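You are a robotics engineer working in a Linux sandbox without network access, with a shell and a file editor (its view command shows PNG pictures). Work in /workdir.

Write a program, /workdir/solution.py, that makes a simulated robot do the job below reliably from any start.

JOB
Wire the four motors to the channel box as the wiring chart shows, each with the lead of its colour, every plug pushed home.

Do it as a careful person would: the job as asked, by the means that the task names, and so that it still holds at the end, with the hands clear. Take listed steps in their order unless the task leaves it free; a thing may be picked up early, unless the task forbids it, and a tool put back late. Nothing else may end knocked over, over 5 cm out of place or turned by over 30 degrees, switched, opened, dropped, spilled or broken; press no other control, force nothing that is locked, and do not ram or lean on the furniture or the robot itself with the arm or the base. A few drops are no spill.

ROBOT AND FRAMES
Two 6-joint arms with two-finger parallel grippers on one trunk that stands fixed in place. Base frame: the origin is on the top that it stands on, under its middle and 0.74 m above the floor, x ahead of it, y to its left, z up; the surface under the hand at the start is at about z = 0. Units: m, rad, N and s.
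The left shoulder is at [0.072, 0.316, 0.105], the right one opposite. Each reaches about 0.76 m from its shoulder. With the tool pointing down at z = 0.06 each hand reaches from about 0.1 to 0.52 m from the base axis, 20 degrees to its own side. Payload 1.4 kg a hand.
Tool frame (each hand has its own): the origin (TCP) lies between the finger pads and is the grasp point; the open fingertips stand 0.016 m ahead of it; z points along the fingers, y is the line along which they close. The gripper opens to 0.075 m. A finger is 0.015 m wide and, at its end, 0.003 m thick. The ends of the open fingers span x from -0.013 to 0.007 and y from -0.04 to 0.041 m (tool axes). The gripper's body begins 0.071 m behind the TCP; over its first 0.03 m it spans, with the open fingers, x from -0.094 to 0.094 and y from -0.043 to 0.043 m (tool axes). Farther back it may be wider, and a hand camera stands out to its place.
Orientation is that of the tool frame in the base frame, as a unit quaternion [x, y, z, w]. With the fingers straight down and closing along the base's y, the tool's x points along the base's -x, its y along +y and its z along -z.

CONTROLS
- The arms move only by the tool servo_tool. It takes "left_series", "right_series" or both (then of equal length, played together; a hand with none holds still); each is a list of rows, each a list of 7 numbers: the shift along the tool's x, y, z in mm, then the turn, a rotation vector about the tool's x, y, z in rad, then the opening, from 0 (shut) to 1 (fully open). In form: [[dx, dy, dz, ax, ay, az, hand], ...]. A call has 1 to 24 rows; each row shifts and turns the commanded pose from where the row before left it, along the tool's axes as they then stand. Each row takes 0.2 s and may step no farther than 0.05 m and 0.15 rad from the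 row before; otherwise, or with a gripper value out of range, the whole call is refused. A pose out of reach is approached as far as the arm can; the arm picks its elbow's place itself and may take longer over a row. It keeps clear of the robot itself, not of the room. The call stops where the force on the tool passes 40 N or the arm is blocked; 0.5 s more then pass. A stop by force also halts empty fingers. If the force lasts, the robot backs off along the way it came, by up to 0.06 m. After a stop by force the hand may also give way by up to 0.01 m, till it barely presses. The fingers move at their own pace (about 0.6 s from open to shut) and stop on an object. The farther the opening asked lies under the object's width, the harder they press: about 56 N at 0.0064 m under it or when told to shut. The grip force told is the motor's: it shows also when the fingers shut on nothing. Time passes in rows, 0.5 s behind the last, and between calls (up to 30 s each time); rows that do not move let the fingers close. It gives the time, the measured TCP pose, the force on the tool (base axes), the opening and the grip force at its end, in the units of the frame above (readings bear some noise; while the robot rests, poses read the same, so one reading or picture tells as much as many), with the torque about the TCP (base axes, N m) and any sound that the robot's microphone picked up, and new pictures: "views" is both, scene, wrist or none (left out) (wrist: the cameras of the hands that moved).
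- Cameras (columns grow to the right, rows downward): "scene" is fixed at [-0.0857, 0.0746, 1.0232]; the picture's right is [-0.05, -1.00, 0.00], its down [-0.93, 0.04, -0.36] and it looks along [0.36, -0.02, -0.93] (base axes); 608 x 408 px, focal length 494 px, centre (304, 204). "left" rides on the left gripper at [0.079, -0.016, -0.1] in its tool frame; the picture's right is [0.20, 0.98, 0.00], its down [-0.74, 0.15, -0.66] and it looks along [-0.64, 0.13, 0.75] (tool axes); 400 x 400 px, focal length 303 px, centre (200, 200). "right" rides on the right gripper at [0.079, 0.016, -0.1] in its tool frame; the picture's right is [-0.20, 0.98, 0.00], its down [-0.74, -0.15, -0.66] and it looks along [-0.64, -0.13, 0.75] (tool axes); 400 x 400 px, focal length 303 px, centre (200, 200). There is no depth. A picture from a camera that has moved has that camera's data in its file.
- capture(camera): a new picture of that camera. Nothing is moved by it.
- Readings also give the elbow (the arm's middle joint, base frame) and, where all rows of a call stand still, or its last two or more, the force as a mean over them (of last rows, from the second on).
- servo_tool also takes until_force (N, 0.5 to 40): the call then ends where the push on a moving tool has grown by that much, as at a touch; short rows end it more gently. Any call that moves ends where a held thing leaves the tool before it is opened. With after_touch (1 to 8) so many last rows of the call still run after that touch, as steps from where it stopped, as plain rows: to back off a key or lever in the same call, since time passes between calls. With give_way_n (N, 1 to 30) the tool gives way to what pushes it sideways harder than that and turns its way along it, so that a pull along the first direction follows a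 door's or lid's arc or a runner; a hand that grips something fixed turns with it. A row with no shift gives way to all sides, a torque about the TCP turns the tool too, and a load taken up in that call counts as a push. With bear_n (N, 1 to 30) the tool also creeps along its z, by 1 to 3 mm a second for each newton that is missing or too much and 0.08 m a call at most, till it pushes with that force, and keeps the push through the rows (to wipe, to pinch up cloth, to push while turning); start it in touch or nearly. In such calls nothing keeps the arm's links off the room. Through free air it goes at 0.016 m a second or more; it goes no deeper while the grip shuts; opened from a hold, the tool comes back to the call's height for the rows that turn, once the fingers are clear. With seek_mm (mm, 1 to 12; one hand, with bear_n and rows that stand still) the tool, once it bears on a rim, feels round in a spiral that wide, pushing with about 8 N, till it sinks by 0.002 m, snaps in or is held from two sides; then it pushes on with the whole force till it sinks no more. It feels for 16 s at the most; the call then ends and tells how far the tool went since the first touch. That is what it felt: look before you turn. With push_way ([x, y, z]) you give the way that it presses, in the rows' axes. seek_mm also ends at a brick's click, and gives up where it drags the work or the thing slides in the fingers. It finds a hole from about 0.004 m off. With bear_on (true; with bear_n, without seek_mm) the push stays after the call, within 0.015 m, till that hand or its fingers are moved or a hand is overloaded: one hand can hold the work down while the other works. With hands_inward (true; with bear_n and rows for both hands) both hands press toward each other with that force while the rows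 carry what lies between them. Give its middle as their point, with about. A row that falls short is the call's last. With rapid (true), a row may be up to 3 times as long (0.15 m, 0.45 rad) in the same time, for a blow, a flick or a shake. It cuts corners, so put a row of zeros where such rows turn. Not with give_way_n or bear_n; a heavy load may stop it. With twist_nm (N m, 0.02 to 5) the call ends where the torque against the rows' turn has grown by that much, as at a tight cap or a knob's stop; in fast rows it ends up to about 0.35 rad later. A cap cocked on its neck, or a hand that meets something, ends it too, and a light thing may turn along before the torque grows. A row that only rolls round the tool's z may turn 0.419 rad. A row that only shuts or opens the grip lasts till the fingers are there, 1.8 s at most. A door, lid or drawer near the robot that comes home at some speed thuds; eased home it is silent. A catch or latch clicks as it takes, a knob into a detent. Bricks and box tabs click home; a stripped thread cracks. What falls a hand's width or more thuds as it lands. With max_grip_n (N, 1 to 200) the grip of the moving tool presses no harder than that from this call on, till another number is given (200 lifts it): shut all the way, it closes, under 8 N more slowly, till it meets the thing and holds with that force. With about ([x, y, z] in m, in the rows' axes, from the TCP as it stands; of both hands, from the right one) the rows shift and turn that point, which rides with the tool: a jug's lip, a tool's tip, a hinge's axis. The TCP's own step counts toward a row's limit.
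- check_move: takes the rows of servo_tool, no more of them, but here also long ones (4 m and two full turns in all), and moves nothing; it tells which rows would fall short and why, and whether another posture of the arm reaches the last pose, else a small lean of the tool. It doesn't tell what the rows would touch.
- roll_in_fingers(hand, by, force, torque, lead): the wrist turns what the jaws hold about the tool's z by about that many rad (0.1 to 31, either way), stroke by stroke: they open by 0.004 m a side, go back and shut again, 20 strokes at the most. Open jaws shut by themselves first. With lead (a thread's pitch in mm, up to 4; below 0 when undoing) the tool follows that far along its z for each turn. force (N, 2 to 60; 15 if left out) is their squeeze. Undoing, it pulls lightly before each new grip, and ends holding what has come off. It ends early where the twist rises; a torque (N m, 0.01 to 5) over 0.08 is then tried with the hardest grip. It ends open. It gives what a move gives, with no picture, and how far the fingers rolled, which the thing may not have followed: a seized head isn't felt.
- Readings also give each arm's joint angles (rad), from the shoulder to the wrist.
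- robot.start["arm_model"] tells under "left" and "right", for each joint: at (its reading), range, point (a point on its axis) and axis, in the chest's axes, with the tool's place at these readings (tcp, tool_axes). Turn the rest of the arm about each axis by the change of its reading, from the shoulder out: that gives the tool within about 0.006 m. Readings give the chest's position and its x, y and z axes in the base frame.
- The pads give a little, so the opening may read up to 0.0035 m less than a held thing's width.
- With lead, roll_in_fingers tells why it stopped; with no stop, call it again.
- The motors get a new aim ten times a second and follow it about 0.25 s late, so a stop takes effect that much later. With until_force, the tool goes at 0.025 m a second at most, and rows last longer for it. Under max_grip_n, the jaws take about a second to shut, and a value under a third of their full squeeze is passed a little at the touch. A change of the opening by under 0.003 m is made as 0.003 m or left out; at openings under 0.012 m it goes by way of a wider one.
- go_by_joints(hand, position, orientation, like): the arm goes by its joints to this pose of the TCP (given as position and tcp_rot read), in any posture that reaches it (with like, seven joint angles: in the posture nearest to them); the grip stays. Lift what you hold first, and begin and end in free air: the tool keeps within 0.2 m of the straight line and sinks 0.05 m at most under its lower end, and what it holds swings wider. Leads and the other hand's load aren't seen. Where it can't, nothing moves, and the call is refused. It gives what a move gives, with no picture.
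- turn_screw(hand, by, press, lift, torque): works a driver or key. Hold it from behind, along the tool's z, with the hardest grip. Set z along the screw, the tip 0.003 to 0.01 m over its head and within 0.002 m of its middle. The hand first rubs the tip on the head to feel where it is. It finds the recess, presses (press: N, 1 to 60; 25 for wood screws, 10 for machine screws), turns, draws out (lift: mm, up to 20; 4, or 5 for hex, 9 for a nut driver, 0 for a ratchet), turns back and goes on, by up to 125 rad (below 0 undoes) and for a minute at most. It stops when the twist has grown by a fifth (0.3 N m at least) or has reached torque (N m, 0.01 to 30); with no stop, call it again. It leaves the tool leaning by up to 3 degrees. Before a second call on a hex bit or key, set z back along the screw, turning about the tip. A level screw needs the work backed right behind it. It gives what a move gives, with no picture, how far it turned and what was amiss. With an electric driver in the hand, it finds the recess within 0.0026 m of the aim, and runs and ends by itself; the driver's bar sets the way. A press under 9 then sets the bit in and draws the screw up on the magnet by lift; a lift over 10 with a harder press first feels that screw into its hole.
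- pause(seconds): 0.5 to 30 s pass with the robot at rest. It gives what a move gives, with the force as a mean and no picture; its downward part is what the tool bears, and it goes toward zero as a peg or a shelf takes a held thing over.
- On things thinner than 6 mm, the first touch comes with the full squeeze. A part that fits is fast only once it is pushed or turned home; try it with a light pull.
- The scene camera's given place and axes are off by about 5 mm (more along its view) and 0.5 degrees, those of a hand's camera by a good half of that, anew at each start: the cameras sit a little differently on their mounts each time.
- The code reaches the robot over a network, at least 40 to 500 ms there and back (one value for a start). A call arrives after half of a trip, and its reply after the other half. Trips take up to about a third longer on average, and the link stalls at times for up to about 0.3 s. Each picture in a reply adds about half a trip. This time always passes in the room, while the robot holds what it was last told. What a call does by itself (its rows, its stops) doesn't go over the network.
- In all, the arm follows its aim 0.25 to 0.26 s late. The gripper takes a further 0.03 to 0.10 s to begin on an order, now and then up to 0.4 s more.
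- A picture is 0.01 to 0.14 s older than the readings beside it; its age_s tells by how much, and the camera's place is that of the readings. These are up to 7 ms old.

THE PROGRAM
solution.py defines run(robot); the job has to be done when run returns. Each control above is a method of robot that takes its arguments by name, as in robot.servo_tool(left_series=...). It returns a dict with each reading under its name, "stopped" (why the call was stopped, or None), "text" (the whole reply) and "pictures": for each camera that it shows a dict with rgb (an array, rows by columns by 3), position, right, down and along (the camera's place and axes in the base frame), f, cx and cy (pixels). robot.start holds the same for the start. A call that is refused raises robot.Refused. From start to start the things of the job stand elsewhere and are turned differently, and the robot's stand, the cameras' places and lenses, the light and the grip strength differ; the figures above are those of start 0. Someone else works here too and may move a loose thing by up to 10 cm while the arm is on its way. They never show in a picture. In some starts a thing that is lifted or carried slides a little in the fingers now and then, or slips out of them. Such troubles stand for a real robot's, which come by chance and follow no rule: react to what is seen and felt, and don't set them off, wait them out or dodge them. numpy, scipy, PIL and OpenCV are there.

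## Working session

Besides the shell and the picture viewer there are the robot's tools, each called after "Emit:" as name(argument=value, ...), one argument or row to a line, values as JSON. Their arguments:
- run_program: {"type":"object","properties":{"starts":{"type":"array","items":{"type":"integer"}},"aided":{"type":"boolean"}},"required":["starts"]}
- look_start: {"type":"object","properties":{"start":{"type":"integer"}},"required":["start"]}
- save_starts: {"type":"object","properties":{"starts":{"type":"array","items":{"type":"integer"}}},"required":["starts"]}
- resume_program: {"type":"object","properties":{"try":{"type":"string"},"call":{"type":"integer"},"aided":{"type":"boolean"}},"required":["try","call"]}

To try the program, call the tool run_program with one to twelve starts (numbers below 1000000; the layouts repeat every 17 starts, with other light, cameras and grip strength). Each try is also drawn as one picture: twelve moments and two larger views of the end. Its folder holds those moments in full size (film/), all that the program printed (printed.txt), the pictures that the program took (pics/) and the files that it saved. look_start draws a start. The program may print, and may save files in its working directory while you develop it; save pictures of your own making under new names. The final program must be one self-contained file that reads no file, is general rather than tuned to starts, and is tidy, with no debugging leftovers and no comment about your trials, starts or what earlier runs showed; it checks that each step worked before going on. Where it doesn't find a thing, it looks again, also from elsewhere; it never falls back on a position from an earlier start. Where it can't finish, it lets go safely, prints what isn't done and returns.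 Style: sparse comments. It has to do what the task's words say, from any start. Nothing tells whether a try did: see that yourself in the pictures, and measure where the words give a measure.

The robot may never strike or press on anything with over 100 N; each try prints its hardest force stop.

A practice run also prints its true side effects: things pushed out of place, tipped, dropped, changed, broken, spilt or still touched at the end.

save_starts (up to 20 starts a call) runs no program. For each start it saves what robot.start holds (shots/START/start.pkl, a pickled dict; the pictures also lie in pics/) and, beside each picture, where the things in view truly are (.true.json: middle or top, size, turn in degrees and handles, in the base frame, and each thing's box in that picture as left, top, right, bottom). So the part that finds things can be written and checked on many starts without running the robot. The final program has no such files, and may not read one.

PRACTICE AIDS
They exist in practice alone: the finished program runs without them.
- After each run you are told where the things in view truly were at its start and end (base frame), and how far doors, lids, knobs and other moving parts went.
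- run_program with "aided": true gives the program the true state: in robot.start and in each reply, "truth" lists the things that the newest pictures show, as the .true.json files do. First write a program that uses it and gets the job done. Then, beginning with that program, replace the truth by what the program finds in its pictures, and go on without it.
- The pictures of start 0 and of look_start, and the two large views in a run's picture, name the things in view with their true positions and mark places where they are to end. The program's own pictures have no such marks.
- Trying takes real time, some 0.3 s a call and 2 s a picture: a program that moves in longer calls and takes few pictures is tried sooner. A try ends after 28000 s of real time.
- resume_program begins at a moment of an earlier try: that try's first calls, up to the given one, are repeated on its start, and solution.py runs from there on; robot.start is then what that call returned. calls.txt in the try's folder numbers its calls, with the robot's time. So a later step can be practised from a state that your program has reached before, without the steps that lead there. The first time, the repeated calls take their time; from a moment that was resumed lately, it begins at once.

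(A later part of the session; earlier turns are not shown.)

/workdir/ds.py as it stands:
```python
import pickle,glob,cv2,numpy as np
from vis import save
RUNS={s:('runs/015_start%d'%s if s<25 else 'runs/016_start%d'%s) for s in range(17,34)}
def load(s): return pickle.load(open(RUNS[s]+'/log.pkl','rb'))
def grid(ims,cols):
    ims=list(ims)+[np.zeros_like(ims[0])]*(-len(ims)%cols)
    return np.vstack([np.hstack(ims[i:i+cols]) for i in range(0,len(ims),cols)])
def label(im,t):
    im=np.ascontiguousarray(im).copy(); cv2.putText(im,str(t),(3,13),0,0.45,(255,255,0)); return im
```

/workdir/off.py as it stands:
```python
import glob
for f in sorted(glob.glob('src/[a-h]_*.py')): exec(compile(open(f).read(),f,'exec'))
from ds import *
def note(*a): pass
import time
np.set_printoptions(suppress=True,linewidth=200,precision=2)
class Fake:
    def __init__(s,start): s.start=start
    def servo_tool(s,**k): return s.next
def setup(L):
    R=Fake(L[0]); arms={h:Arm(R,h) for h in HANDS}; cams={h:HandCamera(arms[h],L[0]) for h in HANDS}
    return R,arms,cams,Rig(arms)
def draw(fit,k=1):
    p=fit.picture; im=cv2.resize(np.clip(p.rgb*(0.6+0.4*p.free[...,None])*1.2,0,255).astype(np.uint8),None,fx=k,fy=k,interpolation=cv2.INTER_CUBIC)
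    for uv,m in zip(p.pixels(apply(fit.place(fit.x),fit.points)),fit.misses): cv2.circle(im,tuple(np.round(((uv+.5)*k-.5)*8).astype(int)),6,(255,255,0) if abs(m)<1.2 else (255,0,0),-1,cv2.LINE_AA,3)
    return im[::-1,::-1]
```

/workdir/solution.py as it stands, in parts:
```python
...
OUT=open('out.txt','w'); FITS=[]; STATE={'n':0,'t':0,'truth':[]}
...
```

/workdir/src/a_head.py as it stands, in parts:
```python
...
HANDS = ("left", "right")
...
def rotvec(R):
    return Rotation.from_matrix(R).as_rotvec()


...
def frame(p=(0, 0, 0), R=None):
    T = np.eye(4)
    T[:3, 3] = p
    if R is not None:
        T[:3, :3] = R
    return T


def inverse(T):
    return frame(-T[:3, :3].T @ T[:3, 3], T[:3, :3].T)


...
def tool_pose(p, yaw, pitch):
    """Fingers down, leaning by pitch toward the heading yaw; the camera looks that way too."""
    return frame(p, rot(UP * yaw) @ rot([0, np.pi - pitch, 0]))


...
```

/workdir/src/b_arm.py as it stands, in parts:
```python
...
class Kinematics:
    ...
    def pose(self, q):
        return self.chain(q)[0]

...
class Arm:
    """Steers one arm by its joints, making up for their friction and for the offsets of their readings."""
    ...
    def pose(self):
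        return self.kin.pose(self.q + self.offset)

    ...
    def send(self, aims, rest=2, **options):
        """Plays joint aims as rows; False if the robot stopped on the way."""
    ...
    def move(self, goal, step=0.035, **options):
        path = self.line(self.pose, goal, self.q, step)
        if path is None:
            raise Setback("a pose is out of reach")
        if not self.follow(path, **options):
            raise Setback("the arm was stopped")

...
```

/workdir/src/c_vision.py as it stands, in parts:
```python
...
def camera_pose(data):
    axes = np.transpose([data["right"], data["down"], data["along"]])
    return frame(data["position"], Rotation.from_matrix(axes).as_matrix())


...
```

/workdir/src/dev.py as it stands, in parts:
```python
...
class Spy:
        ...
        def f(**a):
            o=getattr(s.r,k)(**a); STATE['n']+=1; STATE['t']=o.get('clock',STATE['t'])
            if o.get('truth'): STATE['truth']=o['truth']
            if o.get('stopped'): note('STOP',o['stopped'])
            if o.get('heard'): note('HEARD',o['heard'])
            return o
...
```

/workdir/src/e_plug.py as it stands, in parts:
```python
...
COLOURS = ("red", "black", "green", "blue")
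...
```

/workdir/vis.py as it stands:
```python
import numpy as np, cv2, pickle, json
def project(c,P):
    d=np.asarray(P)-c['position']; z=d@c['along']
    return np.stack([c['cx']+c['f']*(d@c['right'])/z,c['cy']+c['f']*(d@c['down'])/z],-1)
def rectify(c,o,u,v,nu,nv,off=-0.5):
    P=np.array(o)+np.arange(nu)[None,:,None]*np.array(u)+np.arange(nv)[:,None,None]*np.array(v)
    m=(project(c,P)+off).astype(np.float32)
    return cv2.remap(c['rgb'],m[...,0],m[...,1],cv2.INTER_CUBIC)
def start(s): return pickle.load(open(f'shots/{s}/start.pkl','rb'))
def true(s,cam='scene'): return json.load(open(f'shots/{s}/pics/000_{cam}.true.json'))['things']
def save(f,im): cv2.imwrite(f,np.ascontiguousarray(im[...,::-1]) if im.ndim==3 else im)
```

Emit:
run_program(
  starts=[17,24],
  aided=true,
)

```text
start 17: the program ran to its end; ended at 960 s after 613 calls; force stops 0; side effects: none; picture: runs/017_start17/film.png
truly, at the start (base frame, m): blue lead middle [0.21, 0.286, 0.01]; blue plug middle [0.198, 0.395, 0.006], turned 18.0 degrees; blue plug middle [0.238, 0.394, 0.006], turned 6.0 degrees; red lead middle [0.278, -0.017, 0.006]; red plug middle [0.26, 0.091, 0.006], turned 23.0 degrees; red plug middle [0.3, 0.091, 0.006], turned 6.0 degrees; green lead middle [0.315, 0.312, 0.01]; green plug middle [0.275, 0.413, 0.006], turned 34.0 degrees; green plug middle [0.314, 0.423, 0.006], turned 21.0 degrees; black lead middle [0.267, -0.091, 0.009]; black plug middle [0.239, 0.016, 0.006], turned 26.0 degrees; black plug middle [0.279, 0.018, 0.006], turned 12.0 degrees; teal club t-shirt middle [0.319, -0.431, 0.032], its own corners (two of the hem, then the upper outer ends) [[0.315, -0.352, 0.001], [0.323, -0.424, 0.001], [0.221, -0.48,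 0.001], [0.396, -0.376, 0.001]], the middle of its top edge [0.297, -0.515, 0.005], 20% lying open; motor test rig middle [0.441, 0.091, 0.045], turned -91.0 degrees; wiring chart middle [0.601, 0.108, 0.133], turned -90.0 degrees
truly, at the end (base frame, m): blue lead middle [0.281, 0.189, 0.021]; blue plug middle [0.39, 0.222, 0.028], turned 143.0 degrees; blue plug middle [0.388, 0.152, 0.028], turned 175.0 degrees; red lead middle [0.326, -0.009, 0.021]; red plug middle [0.387, 0.112, 0.028], turned 67.0 degrees; red plug middle [0.382, -0.113, 0.028], turned -5.0 degrees; green lead middle [0.296, 0.186, 0.019]; green plug middle [0.392, 0.297, 0.028], turned -147.0 degrees; green plug middle [0.386, 0.072, 0.028], turned 179.0 degrees; black lead middle [0.276, -0.006, 0.02]; black plug middle [0.384, 0.032, 0.028], turned 82.0 degrees; black plug middle [0.384, -0.038, 0.028], turned 28.0 degrees; teal club t-shirt middle [0.319, -0.431, 0.032], its own corners (two of the hem, then the upper outer ends) [[0.315, -0.352, 0.001], [0.323, -0.424, 0.001], [0.221, -0.48, 0.001], [0.396, -0.376, 0.001]], the middle of its top edge [0.297, -0.515, 0.005], 20% lying open; motor test rig middle [0.443, 0.091, 0.045], turned -91.0 degrees
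plugged: ['1', '2', '3', '4', 'FAN', 'LEFT', 'RIGHT', 'WINCH']

start 24: the program ran to its end; ended at 570 s after 339 calls; force stops 0; side effects: none; picture: runs/017_start24/film.png
truly, at the start (base frame, m): blue lead middle [0.226, 0.173, 0.01]; blue plug middle [0.197, 0.279, 0.006], turned 28.0 degrees; blue plug middle [0.236, 0.284, 0.006], turned 15.0 degrees; red lead middle [0.275, -0.139, 0.01]; red plug middle [0.259, -0.03, 0.006], turned 20.0 degrees; red plug middle [0.299, -0.03, 0.006], turned 8.0 degrees; green lead middle [0.304, 0.077, 0.01]; green plug middle [0.283, 0.184, 0.006], turned 23.0 degrees; green plug middle [0.322, 0.186, 0.006], turned 11.0 degrees; black lead middle [0.219, -0.145, 0.01]; black plug middle [0.183, -0.041, 0.006], turned 31.0 degrees; black plug middle [0.223, -0.034, 0.006], turned 18.0 degrees; teal club t-shirt middle [0.319, -0.531, 0.032], its own corners (two of the hem, then the upper outer ends) [[0.315, -0.452, 0.001], [0.323, -0.524, 0.001], [0.221, -0.58, 0.001], [0.396, -0.476, 0.001]], the middle of its top edge [0.297, -0.615, 0.005], 20% lying open; motor test rig middle [0.445, 0.0, 0.045], turned -90.0 degrees; wiring chart middle [0.6, 0.0, 0.133], turned -90.0 degrees
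truly, at the end (base frame, m): blue lead middle [0.226, 0.173, 0.009]; blue plug middle [0.197, 0.279, 0.006], turned 26.0 degrees; blue plug middle [0.236, 0.284, 0.006], turned 14.0 degrees; red lead middle [0.326, -0.098, 0.029]; red plug middle [0.383, 0.021, 0.029], turned -154.0 degrees; red plug middle [0.379, -0.203, 0.028], turned -36.0 degrees; green lead middle [0.251, 0.034, 0.014]; green plug middle [0.284, 0.175, 0.006], turned -1.0 degrees; green plug middle [0.383, -0.019, 0.028], turned -137.0 degrees; black lead middle [0.283, -0.105, 0.017]; black plug middle [0.38, -0.128, 0.028], turned -39.0 degrees; black plug middle [0.382, -0.058, 0.028], turned 88.0 degrees; teal club t-shirt middle [0.319, -0.531, 0.032], its own corners (two of the hem, then the upper outer ends) [[0.315, -0.452, 0.001], [0.323, -0.524, 0.001], [0.221, -0.58, 0.001], [0.396, -0.476, 0.001]], the middle of its top edge [0.297, -0.615, 0.005], 20% lying open; motor test rig middle [0.44, 0.0, 0.045], turned -91.0 degrees; wiring chart middle [0.6, 0.0, 0.133], turned -90.0 degrees
plugged: ['2', '3', '4', 'RIGHT', 'WINCH']
```

```bash
cd /workdir && grep -E " (do|result|SETBACK|STOP|CRASH|wiring|HEARD) " runs/017_start17/out.txt | cut -c1-220; echo; grep -E " (do|result|SETBACK|STOP|CRASH|wiring|HEARD) " runs/017_start24/out.txt | cut -c1-220
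```

```text
20 47 wiring {'red': ['2', 'WINCH'], 'black': ['4', 'RIGHT'], 'green': ['FAN', '3'], 'blue': ['LEFT', '1']} [ 0.391  0.097 -0.002] [ 0.6  0.4 -0.1  2.6  2.3 -3.7] [ 1.5  0.5 -0.6  0.9  1.7 -0.9]
22 53 do red WINCH right
46 92 HEARD snap
48 94 result WINCH [0. 0.] True seated red right [ 1.3  0.3 -0.8] [ 0.163  0.38  -0.182] held [-3.7 -0.1 -1.6] [-0.186 -0.095  0.086]
52 103 do red 2 right
78 143 HEARD snap
80 145 result 2 [0. 0.] True seated red right [0.479 0.083 0.178] [-0.5  1.1  0.6] held [-4.8  0.  -1.1] [-0.374 -0.166 -0.041]
84 154 do black RIGHT right
115 200 HEARD snap
117 202 result RIGHT [0. 0.] True seated black right [ 3.   0.7 -0.9] [-0.4  1.7  0.2] held [-0.1  0.1 -1.2] [-0.216  0.207  0.143]
121 210 do black 4 right
154 259 result 4 [0. 0.] False held [-2.2 -0.2 -2.9] [0.2 2.2 0.4]
181 295 result 4 [0.  1.6] False held [-1.5 -0.3 -3. ] [0.135 0.77  0.002]
199 319 HEARD snap
201 322 SETBACK the black plug is not seen in the fingers
202 325 HEARD pop
209 337 do black 4 left
246 394 result 4 [0. 0.] False held [-1.6  0.1  0.7] [ 0.5 -6.5 -0.2]
268 424 result 4 [0.  1.6] False held [-3.8  0.   1.2] [ 1.1 -5.8 -0.1]
284 446 result 4 [ 0.  -1.6] False held [-4.8 -0.2  1.5] [ 1.5 -4.3  0.3]
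304 473 result 4 [1.6 0. ] False held [-6.4 -0.5  2.2] [ 2.3 -2.6  0.7]
324 500 result 4 [-1.6  0. ] False held [-7.4 -0.6  2.4] [ 2.9 -0.6  1. ]
326 503 SETBACK the black plug sits askew in the fingers
336 524 do black 4 left
372 579 result 4 [0. 0.] False held [-1.1  0.5 -3.6] [ 0.5 -0.   1.1]
391 604 HEARD snap
393 607 SETBACK the black plug is not seen in the fingers
394 610 HEARD pop
403 628 do black 4 left
435 677 result 4 [0. 0.] False held [-1.7  0.3 -1.6] [ 0.109 -0.337 -0.01 ]
457 707 result 4 [0.  1.6] False held [-1.7  0.4 -1.7] [ 0.389 -0.564  0.211]
476 732 HEARD snap
478 734 result 4 [ 0.  -1.6] True seated black left [ 4.2  1.5 -0.1] [ 0.8 -5.3 -0.9] held [-1.6  0.4  0. ] [ 0.7 -6.   0.1]
486 758 do green 3 left
513 800 HEARD snap
515 803 result 3 [0. 0.] True seated green left [ 0.485 -0.189 -0.189] [ 0.28  -0.134 -0.296] held [-1.4 -0.  -0.3] [-0.  -2.9 -0.1]
519 811 do green FAN left
545 851 HEARD snap
547 853 result FAN [0. 0.] True seated green left [ 0.538 -0.123  0.446] [-0.3  1.2  0.9] held [-2.4  0.1 -0.5] [ 0.063 -0.587  0.498]
551 862 do blue 1 left
577 902 HEARD snap
579 904 result 1 [0. 0.] True seated blue left [ 3.4  1.3 -0.6] [-0.379  0.786  0.307] held [-2.1 -0.1 -0.5] [-0.1 -2.1  0.5]
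583 913 do blue LEFT left
608 951 HEARD snap
610 954 result LEFT [0. 0.] True seated blue left [ 2.8  1.  -0.5] [ 0.752  0.448 -0.281] held [-3.7  0.1 -0.4] [ 0.17  -0.284  0.406]

20 47 wiring {'red': ['2', 'WINCH'], 'black': ['4', 'RIGHT'], 'green': ['FAN', '3'], 'blue': ['LEFT', '1']} [0.4   0.002 0.005] [ 0.7  0.3 -0.7  1.9  2.8  1.3] [ 0.3 -0.  -0.2  1.   0.9  1.5]
22 54 do red WINCH right
48 94 HEARD snap
50 97 result WINCH [0. 0.] True seated red right [ 1.2  0.1 -0.5] [-0.563 -0.176  0.03 ] held [-3.4 -0.  -1. ] [-0.4 -1.7  0. ]
54 105 do red 2 right
82 147 HEARD snap
84 150 result 2 [0. 0.] True seated red right [ 0.458  0.027 -0.035] [-0.8  0.   1.2] held [-4.9  0.1 -0.9] [-0.189 -0.893  0.408]
88 159 do black RIGHT right
121 209 result RIGHT [0. 0.] False held [-2.9 -0.3 -1.4] [-0.378 -0.511 -0.449]
142 236 HEARD snap
144 239 SETBACK the black plug is not seen in the fingers
145 242 HEARD pop
152 254 do black RIGHT right
174 287 SETBACK the fingers could not be set around the black plug
176 291 do black RIGHT right
206 335 HEARD snap
208 338 result RIGHT [0. 0.] True seated black right [ 3.2  0.6 -1.3] [-1.   0.4  0.4] held [ 0.6 -0.1 -1.2] [-0.3 -1.1 -0.2]
212 346 do black 4 right
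227 372 SETBACK the black plug is not seen in the fingers
235 388 do black 4 left
265 432 HEARD snap
267 435 result 4 [0. 0.] True seated black right [ 2.4  0.  -0.9] [2.  1.4 0.3] held [-3.8 -0.2 -1.5] [-0.3  1.3 -0.2]
274 451 do green 3 right
305 502 HEARD snap
307 505 result 3 [0. 0.] True seated green right [ 1.7  0.9 -0.3] [-1.   3.1  0.9] held [-3.3 -0.1 -0.8] [-0.4 -1.4 -0.4]
312 517 do blue 1 ('left', True, array([0.3, 0.2, 0. ]), np.float64(76.0414790117098))
312 517 SETBACK no free way was found
314 520 do blue 1 ('left', True, array([0.3, 0.2, 0. ]), np.float64(76.0414790117098))
314 520 SETBACK no free way was found
316 524 do blue 1 ('left', True, array([0.3, 0.2, 0. ]), np.float64(76.0414790117098))
316 524 SETBACK no free way was found
318 528 do blue 1 ('left', True, array([0.3, 0.2, 0. ]), np.float64(76.0414790117098))
318 528 SETBACK no free way was found
320 531 do blue 1 ('left', True, array([0.2, 0.2, 0. ]), np.float64(76.0414790117098))
320 531 SETBACK no free way was found
322 535 do blue 1 ('left', True, array([0.3, 0.2, 0. ]), np.float64(76.0414790117098))
322 535 SETBACK no free way was found
324 539 do blue 1 ('left', True, array([0.2, 0.2, 0. ]), np.float64(76.0414790117098))
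324 539 SETBACK no free way was found
326 542 do blue 1 ('left', True, array([0.3, 0.2, 0. ]), np.float64(76.0414790117098))
326 542 SETBACK no free way was found
328 546 do blue 1 ('left', True, array([0.2, 0.2, 0. ]), np.float64(76.0414790117098))
328 546 SETBACK no free way was found
330 550 do blue 1 ('left', True, array([0.3, 0.2, 0. ]), np.float64(76.0414790117098))
330 550 SETBACK no free way was found
332 554 do blue 1 ('left', True, array([0.2, 0.2, 0. ]), np.float64(76.0414790117098))
332 554 SETBACK no free way was found
334 558 do blue 1 ('left', True, array([0.3, 0.2, 0. ]), np.float64(76.0414790117098))
334 558 SETBACK no free way was found
336 562 do blue 1 ('left', True, array([0.3, 0.2, 0. ]), np.float64(76.0414790117098))
336 562 SETBACK no free way was found
338 566 do blue 1 ('left', True, array([0.3, 0.2, 0. ]), np.float64(76.0414790117098))
338 566 SETBACK no free way was found
```

View /workdir/runs/017_start17/film.png

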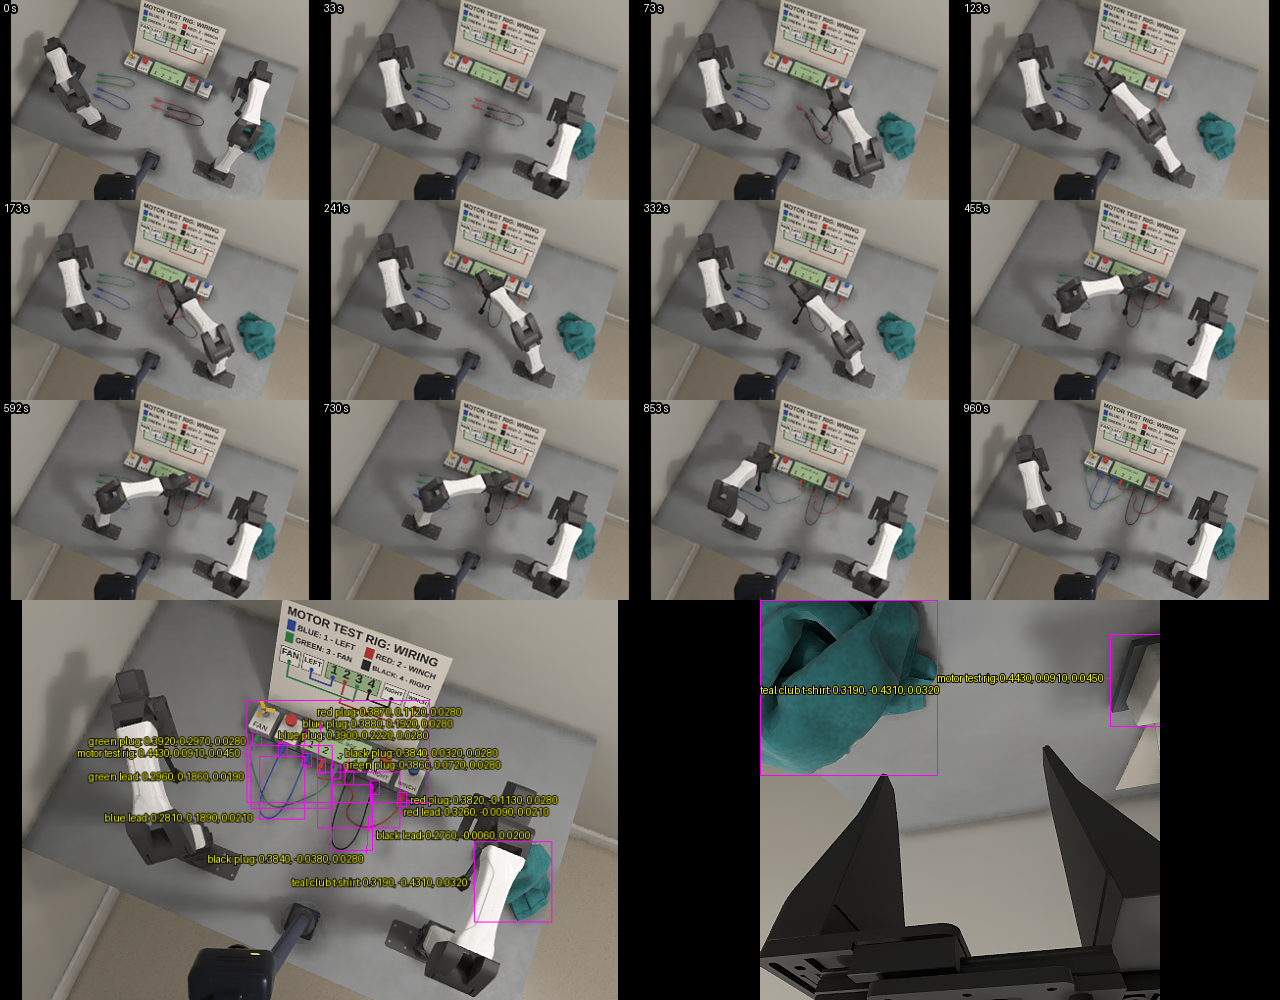

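```bash
cd /workdir && cat > fv.py <<'E'
import sys,pickle,glob,numpy as np,cv2
from ds import grid,label,save
def fits(run): return pickle.load(open(glob.glob('runs/%s*'%run)[0]+'/fits.pkl','rb'))
def tile(f,size=266,r=None,marks=True,gain=None,text=''):
    rgb=f['data']['rgb']; uv=f['uv']
    if r is None: r=max(40,int(np.ptp(uv,axis=0).max()*0.65)) if len(uv) else 200
    c=((uv.min(0)+uv.max(0))/2).astype(int) if len(uv) and r<200 else np.array([200,200]); c=np.clip(c,0,399); r=min(r,200)
    im=np.pad(rgb,((r,r),(r,r),(0,0)))[c[1]:c[1]+2*r,c[0]:c[0]+2*r]; k=size/(2*r)
    im=cv2.resize(im,(size,size),interpolation=cv2.INTER_CUBIC); im=(255*(im/max(np.percentile(im,99),60)).clip(0,1)**0.7).astype(np.uint8)
    if marks:
        for p,m in zip(uv,f['misses']): cv2.circle(im,tuple(np.round(((p-c+r+.5)*k-.5)*8).astype(int).tolist()),8,(255,255,0) if abs(m)<1.0 else (255,0,0),-1,cv2.LINE_AA,3)
    return label(im[::-1,::-1],'%s c%d %s %.2f'%(text,f['call'],f['tag'],f['share']))
if __name__=='__main__':
    F=fits(sys.argv[1]); sel=sys.argv[2]
    idx=[i for i,f in enumerate(F) if eval(sel,dict(f,i=i))]
    print(idx); n=int(sys.argv[3]) if len(sys.argv)>3 else 6; r=int(sys.argv[4]) if len(sys.argv)>4 else None
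    save('v/a.png',grid([tile(F[i],1596//n,r,text=i) for i in idx[:n*4]],n))
E
python fv.py 017_start24 "tag=='held'" 6 60
```

```text
[15, 17, 19, 30, 32, 34, 44, 46, 48, 50, 52, 70, 72, 74, 84, 86, 94, 96, 98, 109, 111, 113]
```

View /workdir/v/a.png

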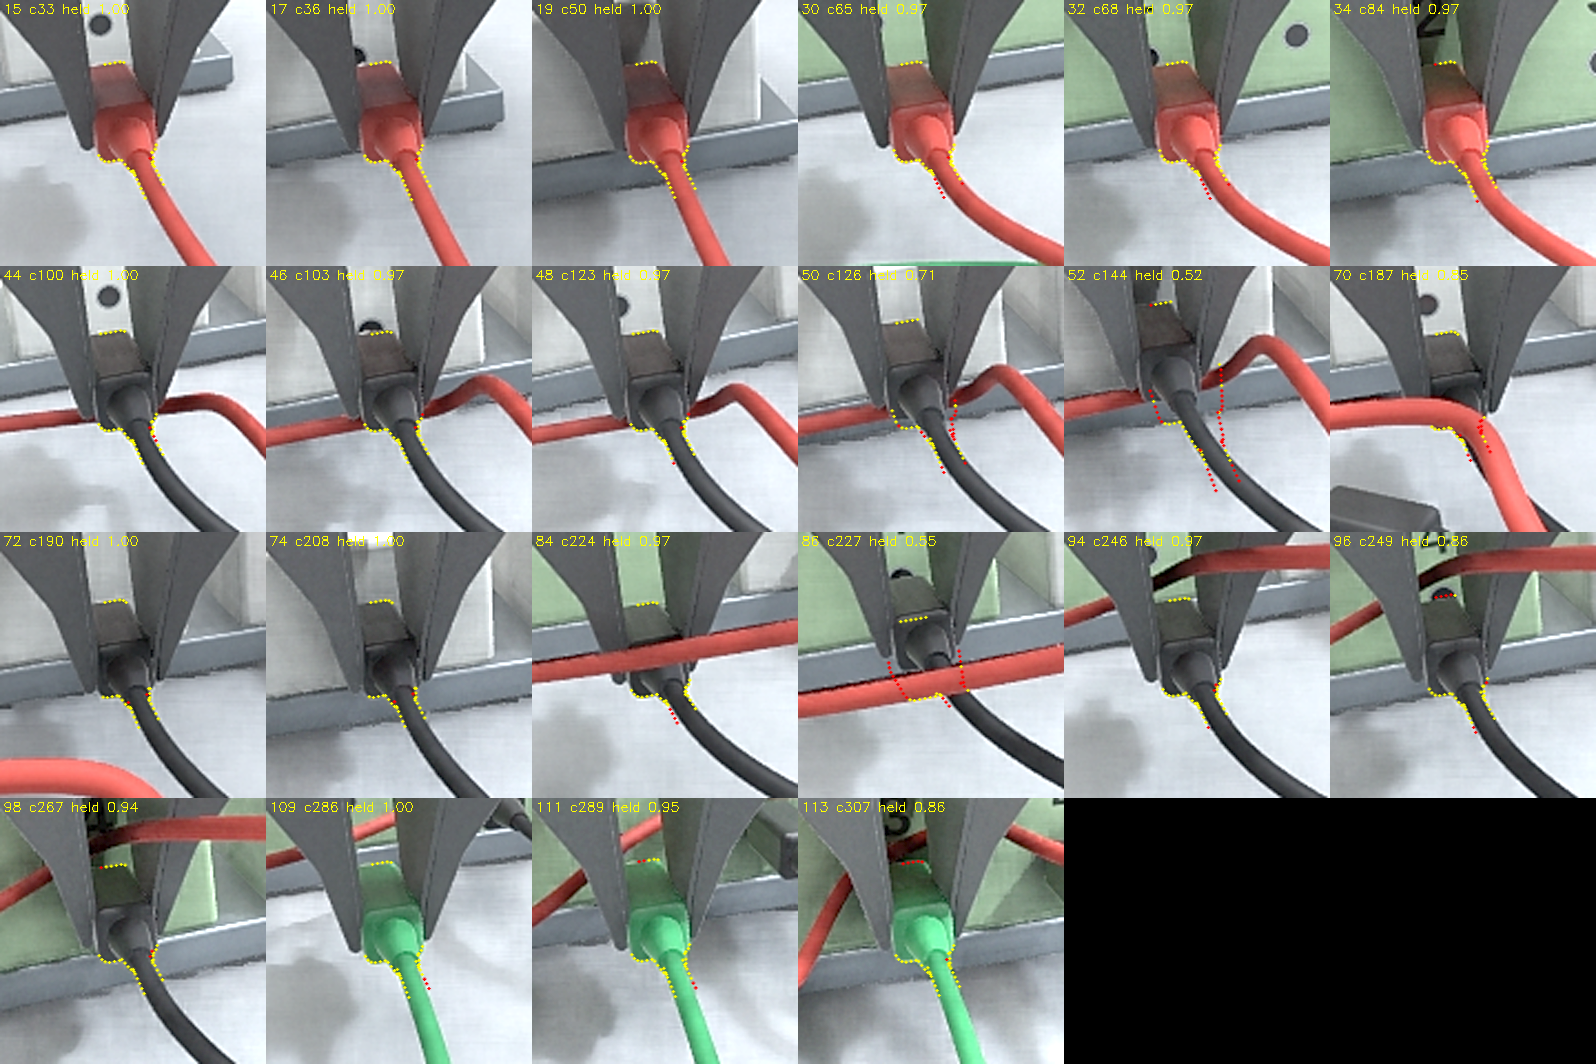

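```bash
cd /workdir && cat > t9.py <<'E'
from off import *
for st in RUNS:
    L=load(st); T=[t for o in L[:4]+L[11:15] for t in o['truth']]
    tr=[t for t in T if t['name']=='motor test rig'][0]; o=np.array(tr['centre'])-[0.043,0,0]; s='%d (%.2f %.2f)'%(st,o[0],o[1])
    for c in COLOURS:
        ps=sorted({tuple(t['centre'][:2]) for t in T if t['name']==c+' plug'}); ps=[ps[0],ps[-1]]
        s+='  %s '%c[:3]+' '.join('%d,%d'%((p[0]-o[0])*100,(p[1]-o[1])*100) for p in ps)
    print(s)
E
python t9.py; grep -E " (push|line|miss|gap|touch) " runs/017_start17/out.txt | sed -n '1,62p' | cut -c1-100
```

```text
17 (0.40 0.09)  red -13,0 -9,0  bla -15,-7 -11,-7  gre -12,32 -8,33  blu -20,30 -16,30
18 (0.40 0.05)  red -14,-10 -10,-10  bla -21,0 -17,-1  gre -13,25 -9,25  blu -20,31 -16,31
19 (0.39 0.10)  red -13,-3 -9,-3  bla -20,-11 -16,-10  gre -10,26 -6,26  blu -19,27 -15,27
20 (0.40 0.20)  red -14,-3 -10,-3  bla -22,-12 -18,-12  gre -10,25 -6,25  blu -20,31 -16,31
21 (0.40 0.20)  red -15,-11 -12,-9  bla -15,-2 -11,-1  gre -11,28 -7,28  blu -20,31 -16,31
22 (0.35 0.13)  red -13,-6 -9,-6  bla -20,-16 -17,-15  gre -9,24 -6,25  blu -19,26 -15,26
23 (0.40 0.13)  red -13,-6 -9,-6  bla -21,-5 -17,-5  gre -12,28 -8,28  blu -18,22 -15,20
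24 (0.40 0.00)  red -14,-3 -10,-3  bla -21,-4 -17,-3  gre -11,18 -8,18  blu -20,27 -16,28
25 (0.39 0.23)  red -13,-12 -9,-12  bla -19,-4 -15,-3  gre -10,27 -6,28  blu -18,28 -15,28
26 (0.40 0.04)  red -13,-6 -9,-6  bla -21,-5 -18,-7  gre -10,25 -7,23  blu -19,27 -15,27
27 (0.40 0.17)  red -13,-5 -9,-5  bla -15,-13 -11,-13  gre -10,23 -6,22  blu -19,27 -16,28
28 (0.39 0.13)  red -13,-6 -9,-6  bla -20,-4 -16,-4  gre -10,33 -6,32  blu -19,32 -15,32
29 (0.40 0.10)  red -14,-12 -11,-11  bla -15,-1 -12,-2  gre -12,31 -8,31  blu -20,26 -16,26
30 (0.40 0.10)  red -14,-3 -10,-3  bla -21,-6 -17,-6  gre -13,29 -9,29  blu -20,30 -16,30
31 (0.40 0.05)  red -14,1 -10,1  bla -21,-9 -17,-7  gre -12,29 -8,29  blu -20,34 -16,34
32 (0.34 0.06)  red -13,-4 -9,-4  bla -20,-5 -16,-6  gre -10,25 -6,25  blu -19,29 -15,29
33 (0.39 0.15)  red -13,-2 -9,-2  bla -21,-3 -17,-5  gre -9,28 -5,29  blu -19,31 -15,31
28 64 touch 0.0022 20.64 1.41
29 66 touch 0.0044 20.13 0.512
30 67 miss 3.362 [ 2.1 -0.2  3.4] 0.542 7.103
31 68 gap 11
36 79 line [7.  0.1 0.9]
37 81 line [ 6.3 -0.2  1.4]
38 82 line [ 2.7  0.1 -0.1]
39 83 line [ 2.4 -0.   0.4]
40 84 push 2 1.076 [-0.402  0.585] None None
41 86 push 4 3.655 [-0.629  0.757] None None
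42 87 push 7 5.24 [-0.582  0.95 ] None None
43 88 push 10 6.926 [-0.7  1.3] None None
44 89 push 13 8.518 [-1.1  1.5] None None
45 91 push 15 9.514 [-1.4  1.6] None None
46 92 push 17 13.87 [-1.4  1.6] None snap
58 114 touch 0.0022 20.8 1.105
59 115 touch 0.0044 20.7 0.1002
60 116 miss 3.956 [ 2.5 -0.9  4. ] -0.02667 7.756
61 117 gap 11
66 127 line [ 7.9 -0.3 -3.9]
67 129 line [ 7.   0.6 -2. ]
68 130 line [ 6.   1.6 -0.4]
69 131 line [ 4.2 -0.3  0.4]
70 133 line [ 1.7  0.2 -0.2]
71 134 push 2 1.846 [0.4 1.3] None None
72 135 push 4 2.656 [-0.62   0.167] None None
73 136 push 7 4.945 [-1.1  0.3] None None
74 138 push 10 7.622 [-1.4 -0. ] None None
75 139 push 13 9.52 [-2.   0.2] None None
76 140 push 15 10.63 [-2.6  0.3] None None
77 141 push 17 11.82 [-3.1  0.1] None None
78 143 push 18 15.97 [-2.8  0.5] None snap
90 165 touch 0.0022 18.44 0.2098
91 166 touch 0.0044 18.32 0.1159
92 167 miss 1.407 [-2.   1.2  1.2] 0.2686 5.301
93 168 gap 11
98 178 line [ 4.8 -3.3 -2.6]
99 180 line [ 1.7 -0.1 -0.5]
100 181 line [ 1.1 -0.5 -0.6]
101 182 line [ 1.7 -0.1  2.4]
102 184 line [2.8 1.4 3.2]
103 185 line [-1.6 -2.5 -2.4]
104 186 line [0.1 1.3 0.2]
105 187 line [ 0.4 -2.4 -1.3]
106 188 line [-1.4 -0.5 -2.2]
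108 191 push 2 2.073 [-0.68   0.117] None None
109 192 push 4 3.365 [-0.845  0.016] None None
110 193 push 7 5.054 [-1.1  0.2] None None
111 195 push 10 7.928 [-1.3  0.3] None None
112 196 push 13 9.52 [-1.8  0.4] None None
113 197 push 15 10.42 [-1.9  0.6] None None
114 198 push 17 11.31 [-2.2  0.8] None None
115 200 push 18 15.28 [-2.1  0.5] None snap
127 221 touch 0.0022 19.72 0.6074
128 222 touch 0.0044 19.62 0.1006
129 223 miss 2.868 [ 2.7 -1.4  2.8] 0.02648 6.396
130 224 gap 11.7
135 235 line [9.5 0.8 1.8]
136 236 line [ 9.1 -1.2  0.5]
137 238 line [6.8 1.4 0.5]
138 239 line [ 4.6 -0.2 -1.5]
139 240 line [ 4.6 -0.1  1.8]
```

```bash
cd /workdir && head -c 1500 runs/017_start17/calls.txt | tail -5; sed -n '99,107p' runs/017_start17/calls.txt | cut -c1-300; cat > e14.py <<'E'

def run(robot):
  try:
    from types import SimpleNamespace
    R=Arm(robot,'right'); rng=np.random.default_rng(1); D=[]
    R.move(tool_pose((0.3,-0.2,0.14),0,0.5)); R.move(tool_pose((0.3,-0.05,0.1),0,0.5)); R.move(tool_pose((0.33,-0.05,0.06),0,0.5),0.005)
    aim=R.aim.copy(); q0=R.q.copy()
    def go(a,rest=2):
        R.send([a],rest); D.append((a-q0,R.q-q0,R.reply['clock'])); print('%.1f'%R.reply['clock'],((a-q0)*1000)[:4].round(1),((R.q-q0)*1000)[:4].round(1),((a-R.q)*1000)[:4].round(1),file=OUT)
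    print(R.band*1000,file=OUT)
    for k in list(range(0,16,2))+[16]*3+list(range(16,-52,-4))+[-52]*2+list(range(-52,10,3)):
        go(aim+np.array([0.5,1,-1,1,0,0])*k*1e-3)
  finally: OUT.flush()
E
cat src/a_head.py src/b_arm.py > solution.py; echo "OUT=open('out.txt','w'); np.set_printoptions(suppress=True)" >> solution.py; cat e14.py >> solution.py
```

```text
68 130.2 s servo_tool
69 131.4 s servo_tool
70 132.6 s servo_tool
71 133.9 s servo_tool
72 199 179.8 s servo_tool
100 181.0 s servo_tool
101 182.3 s servo_tool
102 183.5 s servo_tool
103 184.7 s servo_tool
104 185.9 s servo_tool
105 187.2 s servo_tool
106 188.4 s servo_tool
107 189.7 s servo_tool
```

Emit:
run_program(
  starts=[17],
  aided=true,
)

```text
start 17: the program ran to its end; ended at 71 s after 54 calls; force stops 0; side effects: none; picture: runs/018_start17/film.png
truly, at the start (base frame, m): blue lead middle [0.21, 0.286, 0.01]; blue plug middle [0.198, 0.395, 0.006], turned 18.0 degrees; blue plug middle [0.238, 0.394, 0.006], turned 6.0 degrees; red lead middle [0.278, -0.017, 0.006]; red plug middle [0.26, 0.091, 0.006], turned 23.0 degrees; red plug middle [0.3, 0.091, 0.006], turned 6.0 degrees; green lead middle [0.315, 0.312, 0.01]; green plug middle [0.275, 0.413, 0.006], turned 34.0 degrees; green plug middle [0.314, 0.423, 0.006], turned 21.0 degrees; black lead middle [0.267, -0.091, 0.009]; black plug middle [0.239, 0.016, 0.006], turned 26.0 degrees; black plug middle [0.279, 0.018, 0.006], turned 12.0 degrees; teal club t-shirt middle [0.319, -0.431, 0.032], its own corners (two of the hem, then the upper outer ends) [[0.315, -0.352, 0.001], [0.323, -0.424, 0.001], [0.221, -0.48, 0.001], [0.396, -0.376, 0.001]], the middle of its top edge [0.297, -0.515, 0.005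], 20% lying open; motor test rig middle [0.441, 0.091, 0.045], turned -91.0 degrees; wiring chart middle [0.601, 0.108, 0.133], turned -90.0 degrees
truly, at the end (base frame, m): blue lead middle [0.21, 0.286, 0.01]; blue plug middle [0.198, 0.395, 0.006], turned 18.0 degrees; blue plug middle [0.238, 0.394, 0.006], turned 6.0 degrees; red lead middle [0.278, -0.017, 0.006]; red plug middle [0.26, 0.091, 0.006], turned 23.0 degrees; red plug middle [0.3, 0.091, 0.006], turned 6.0 degrees; green lead middle [0.315, 0.312, 0.01]; green plug middle [0.275, 0.413, 0.006], turned 34.0 degrees; green plug middle [0.314, 0.423, 0.006], turned 21.0 degrees; black lead middle [0.267, -0.091, 0.009]; black plug middle [0.239, 0.016, 0.006], turned 26.0 degrees; black plug middle [0.279, 0.018, 0.006], turned 12.0 degrees; motor test rig middle [0.441, 0.091, 0.045], turned -91.0 degrees; wiring chart middle [0.601, 0.108, 0.133], turned -90.0 degrees; teal club t-shirt middle [0.319, -0.431, 0.032], its own corners (two of the hem, then the upper outer ends) [[0.315, -0.352, 0.001], [0.323, -0.424, 0.001], [0.221, -0.48, 0.001], [0.396, -0.376, 0.001]], the middle of its top edge [0.297, -0.515, 0.005], 20% lying open
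```

```bash
cd /workdir && cut -c1-110 runs/018_start17/out.txt | tr -s ' '
```

```text
[[ -8.3312174 -16.50945569 -22.91921998 -21.59149892 -17.87747429
 -12.22415857]
 [ 7.5981428 16.7972193 19.77822578 21. 20.49038505
 14.32421336]]
9.0 [ -8.8 17.3 20.9 -28.1] [-0.2 -0.1 0.9 -0.9] [ -8.6 17.4 19.9 -27.2]
10.2 [ -7.8 19.3 18.9 -26.1] [-0.4 -0.2 1.9 -1.8] [ -7.4 19.4 17. -24.3]
11.4 [ -6.8 21.3 16.9 -24.1] [-0.4 1. 0.4 0.4] [ -6.4 20.2 16.5 -24.6]
12.6 [ -5.8 23.3 14.9 -22.1] [-0.2 1.7 1.2 -1. ] [ -5.6 21.5 13.7 -21.2]
13.9 [ -4.8 25.3 12.9 -20.1] [-0.2 1.4 2.4 -1.9] [ -4.7 23.8 10.5 -18.3]
15.2 [ -3.8 27.3 10.9 -18.1] [-0.3 9.4 2.8 -1.3] [ -3.5 17.8 8.1 -16.8]
16.4 [ -2.8 29.3 8.9 -16.1] [ 0.6 9. 3.7 -2.3] [ -3.4 20.2 5.1 -13.9]
17.6 [ -1.8 31.3 6.9 -14.1] [ 0.6 9.1 4. -2.6] [ -2.4 22.1 2.9 -11.5]
18.8 [ -0.8 33.3 4.9 -12.1] [ 2.4 10.1 4.7 -3.4] [-3.2 23.1 0.2 -8.8]
20.0 [ -0.8 33.3 4.9 -12.1] [ 2.4 10.2 5. -3.8] [-3.2 23. -0.1 -8.4]
21.3 [ -0.8 33.3 4.9 -12.1] [ 2.4 10.3 5.2 -4.2] [-3.2 22.9 -0.4 -8. ]
22.5 [ -0.8 33.3 4.9 -12.1] [ 1.7 12.4 3.6 -2.8] [-2.5 20.9 1.3 -9.3]
23.7 [ -2.8 29.3 8.9 -16.1] [ 1.2 12.5 3.4 -2.2] [ -4.1 16.8 5.4 -14. ]
25.0 [ -4.8 25.3 12.9 -20.1] [-0.9 12.5 4.2 -3.1] [ -3.9 12.8 8.6 -17.1]
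26.2 [ -6.8 21.3 16.9 -24.1] [-2.5 13.6 2.3 -0.8] [ -4.3 7.7 14.5 -23.3]
27.5 [ -8.8 17.3 20.9 -28.1] [-2.7 13.4 3. -1.3] [ -6.1 3.9 17.9 -26.8]
28.7 [-10.8 13.3 24.9 -32.1] [-2.5 11.6 10.6 -9.4] [ -8.3 1.6 14.2 -22.7]
29.9 [-12.8 9.3 28.9 -36.1] [-9.2 9.4 12.5 -9.7] [ -3.7 -0.2 16.3 -26.4]
31.2 [-14.8 5.3 32.9 -40.1] [ -9.5 12.5 13.9 -12.6] [ -5.4 -7.2 19. -27.6]
32.4 [-16.8 1.3 36.9 -44.1] [-10.7 11.8 14.8 -13.2] [ -6.1 -10.5 22.1 -30.9]
33.6 [-18.8 -2.7 40.9 -48.1] [-11. 11. 25.4 -21.1] [ -7.8 -13.7 15.4 -27. ]
34.9 [-20.8 -6.7 44.9 -52.1] [-11.1 10.9 25.5 -20.8] [ -9.7 -17.6 19.4 -31.4]
36.1 [-22.8 -10.7 48.9 -56.1] [-12.6 11.4 25.2 -20.5] [-10.2 -22.1 23.7 -35.7]
37.3 [-24.8 -14.7 52.9 -60.1] [-15.9 10.7 30.1 -28.5] [ -8.9 -25.4 22.8 -31.7]
38.6 [-26.8 -18.7 56.9 -64.1] [-18.2 9.6 31.8 -28.8] [ -8.7 -28.3 25. -35.3]
39.8 [-28.8 -22.7 60.9 -68.1] [-21. 3.5 45.6 -43.1] [ -7.9 -26.2 15.2 -25. ]
41.0 [-30.8 -26.7 64.9 -72.1] [-22.5 1.5 46.3 -43.7] [ -8.3 -28.2 18.5 -28.5]
42.3 [-32.8 -30.7 68.9 -76.1] [-24.6 -4.3 55.5 -53.8] [ -8.2 -26.5 13.3 -22.3]
43.5 [-34.8 -34.7 72.9 -80.1] [-26.5 -4.6 57.1 -54.7] [ -8.4 -30.2 15.8 -25.4]
44.9 [-34.8 -34.7 72.9 -80.1] [-26.9 -3. 54.8 -52.1] [ -7.9 -31.7 18. -28. ]
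46.1 [-34.8 -34.7 72.9 -80.1] [-27.1 -3.3 55.2 -52.3] [ -7.7 -31.4 17.7 -27.9]
47.3 [-33.3 -31.7 69.9 -77.1] [-26.9 -3.5 55.4 -52.2] [ -6.4 -28.2 14.4 -24.9]
48.5 [-31.8 -28.7 66.9 -74.1] [-26.9 -5.1 57.8 -55. ] [ -4.9 -23.6 9.1 -19.2]
49.8 [-30.3 -25.7 63.9 -71.1] [-25.3 -5.3 58.1 -55.2] [ -5. -20.4 5.8 -15.9]
51.0 [-28.8 -22.7 60.9 -68.1] [-25.1 -4. 56. -52.4] [ -3.7 -18.7 4.9 -15.7]
52.2 [-27.3 -19.7 57.9 -65.1] [-25.3 -5.3 58.1 -55.2] [ -2. -14.4 -0.2 -9.9]
53.5 [-25.8 -16.7 54.9 -62.1] [-23.9 -5.5 57. -53.8] [ -1.9 -11.2 -2.1 -8.3]
54.7 [-24.3 -13.7 51.9 -59.1] [-24.7 -3.8 54.4 -51.1] [ 0.4 -9.9 -2.5 -8. ]
55.9 [-22.8 -10.7 48.9 -56.1] [-22.4 -5.2 56.6 -53.9] [-0.4 -5.5 -7.8 -2.2]
57.1 [-21.3 -7.7 45.9 -53.1] [-23.2 -5.3 56.1 -53.6] [ 1.9 -2.5 -10.2 0.5]
58.4 [-19.8 -4.7 42.9 -50.1] [-21.1 -4.9 55.5 -53.3] [ 1.3 0.2 -12.6 3.2]
59.6 [-18.3 -1.7 39.9 -47.1] [-20.9 -4.3 54. -52.3] [ 2.6 2.6 -14.1 5.2]
60.8 [-16.8 1.3 36.9 -44.1] [-20.3 -4.4 53.8 -52.9] [ 3.5 5.7 -17. 8.7]
62.1 [-15.3 4.3 33.9 -41.1] [-20.5 -4.8 49.1 -51.8] [ 5.2 9.1 -15.2 10.7]
63.3 [-13.8 7.3 30.9 -38.1] [-19.1 -5.4 48.4 -53.8] [ 5.2 12.7 -17.6 15.6]
64.5 [-12.3 10.3 27.9 -35.1] [-18.2 -4.3 45.5 -53.9] [ 5.8 14.6 -17.6 18.8]
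65.7 [-10.8 13.3 24.9 -32.1] [-14.7 -0.4 33. -43.8] [ 3.8 13.7 -8.2 11.7]
67.0 [ -9.3 16.3 21.9 -29.1] [-14.3 -0.8 33.2 -44.6] [ 4.9 17. -11.4 15.4]
68.2 [ -7.8 19.3 18.9 -26.1] [-13. 1.7 32.8 -44.8] [ 5.1 17.6 -13.9 18.7]
69.4 [ -6.3 22.3 15.9 -23.1] [-11.9 3.6 30.4 -42.7] [ 5.6 18.6 -14.5 19.6]
70.7 [ -4.8 25.3 12.9 -20.1] [-11.5 9.1 23.9 -36.5] [ 6.7 16.2 -11.1 16.4]
```

```bash
cd /workdir && cat > t9.py <<'E'
from off import *
for st in (17,18,25):
    L=load(st); R,arms,cams,rig=setup(L)
    for h in HANDS:
        A=arms[h]; r=[]
        for o in [o for o in L if o.get('hand')==h]:
            q=np.array(o[h+'_joint angles'])[Kinematics.JOINTS]; T=A.kin.pose(q); Tr=frame(o[h+'_position'],Rotation.from_quat(o[h+'_tcp_rot']).as_matrix()); C=camera_pose(o['pictures'][h])
            a=inverse(T)@Tr; b=inverse(T)@C; c=inverse(Tr)@C
            r.append(np.r_[a[:3,3],rotvec(a[:3,:3]),b[:3,3],rotvec(b[:3,:3]),c[:3,3],rotvec(c[:3,:3])]*1000)
        print(st,h,'fk-read',np.std(r,0)[:6],'fk-cam',np.std(r,0)[6:12],'read-cam',np.std(r,0)[12:])
o=L[5]; print(o['text']); print({k:v for k,v in o.items() if k not in('text','truth','pictures')}); print({k:v for k,v in o['pictures']['left'].items() if k!='rgb'})
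E
python t9.py
```

```text
17 left fk-read [0.27 0.18 0.24 0.79 1.02 1.04] fk-cam [0.58 0.57 0.21 0.92 1.11 0.63] read-cam [0.43 0.5  0.18 0.93 0.71 0.86]
17 right fk-read [0.24 0.33 0.25 0.97 1.23 1.52] fk-cam [0.56 0.49 0.2  1.15 0.94 1.08] read-cam [0.53 0.4  0.26 1.08 0.89 0.79]
18 left fk-read [0.23 0.21 0.22 1.2  1.39 0.85] fk-cam [0.4  0.65 0.24 1.24 0.48 0.68] read-cam [0.44 0.59 0.26 1.04 0.98 0.98]
18 right fk-read [0.29 0.29 0.2  1.42 1.25 0.93] fk-cam [0.44 0.47 0.2  0.91 1.1  1.2 ] read-cam [0.4  0.64 0.21 1.03 0.91 0.66]
25 left fk-read [0.31 0.2  0.26 0.86 1.28 1.06] fk-cam [0.51 0.67 0.38 1.53 1.14 0.62] read-cam [0.42 0.75 0.27 1.24 1.53 0.76]
25 right fk-read [0.13 0.28 0.34 0.94 0.87 1.  ] fk-cam [0.31 0.85 0.45 0.89 1.11 0.98] read-cam [0.29 0.82 0.2  1.22 1.05 0.96]
clock: 19.0
left_position: [0.2009, 0.4951, 0.0539]
left_tcp_rot: [0.728, -0.635, -0.194, -0.171]
left_force: [5.2, 2.4, 1.7]
left_mean force: [6.27, 1.94, 2.16]
left_wrist_torque: [-0.04, 0.13, 0.15]
left_finger_gap: 0.0313
left_grasp_force: 0.1
left_joint angles: [-0.798, -0.297, 0.0, 2.379, 0.717, 1.976, 0.838]
left_elbow: [0.0199, 0.259, 0.357]
right_position: [0.2992, -0.3018, 0.1776]
right_tcp_rot: [0.001, 0.984, -0.002, 0.177]
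right_force: [1.9, 1.8, 1.8]
right_mean force: [2.37, 1.51, 2.69]
right_wrist_torque: [0.15, 0.14, -0.09]
right_finger_gap: 0.0751
right_grasp_force: 0.0
right_joint angles: [-0.005, -0.264, 0.0, 1.841, 1.208, 1.573, -0.003]
right_elbow: [0.0108, -0.3001, 0.3601]
left joints allow a turn about the tool's z of: [3.142, -1.222]
chest position: [-0.0, -0.0, 0.105]
chest axes: [[1.0, 0.0, 0.0], [0.0, 1.0, 0.0], [0.0, 0.0, 1.0]]
{'stopped': None, 'clock': 19.0, 'left_position': [0.2009, 0.4951, 0.0539], 'left_tcp_rot': [0.728, -0.635, -0.194, -0.171], 'left_force': [5.2, 2.4, 1.7], 'left_mean force': [6.27, 1.94, 2.16], 'left_wrist_torque': [-0.04, 0.13, 0.15], 'left_finger_gap': 0.0313, 'left_grasp_force': 0.1, 'left_joint angles': [-0.798, -0.297, 0.0, 2.379, 0.717, 1.976, 0.838], 'left_elbow': [0.0199, 0.259, 0.357], 'right_position': [0.2992, -0.3018, 0.1776], 'right_tcp_rot': [0.001, 0.984, -0.002, 0.177], 'right_force': [1.9, 1.8, 1.8], 'right_mean force': [2.37, 1.51, 2.69], 'right_wrist_torque': [0.15, 0.14, -0.09], 'right_finger_gap': 0.0751, 'right_grasp_force': 0.0, 'right_joint angles': [-0.005, -0.264, 0.0, 1.841, 1.208, 1.573, -0.003], 'right_elbow': [0.0108, -0.3001, 0.3601], "left joints allow a turn about the tool's z of": [3.142, -1.222], 'chest position': [-0.0, -0.0, 0.105], 'chest axes': [[1.0, 0.0, 0.0], [0.0, 1.0, 0.0], [0.0, 0.0, 1.0]], 'tag': 'hover', 'hand': 'left'}
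{'position': array([0.23, 0.38, 0.1 ]), 'right': array([-0.95, -0.31, -0.1 ]), 'down': array([-0.19,  0.29,  0.94]), 'along': array([-0.26,  0.91, -0.33]), 'f': 303.4, 'cx': 200.0, 'cy': 200.0, 'age_s': 0.038}
```

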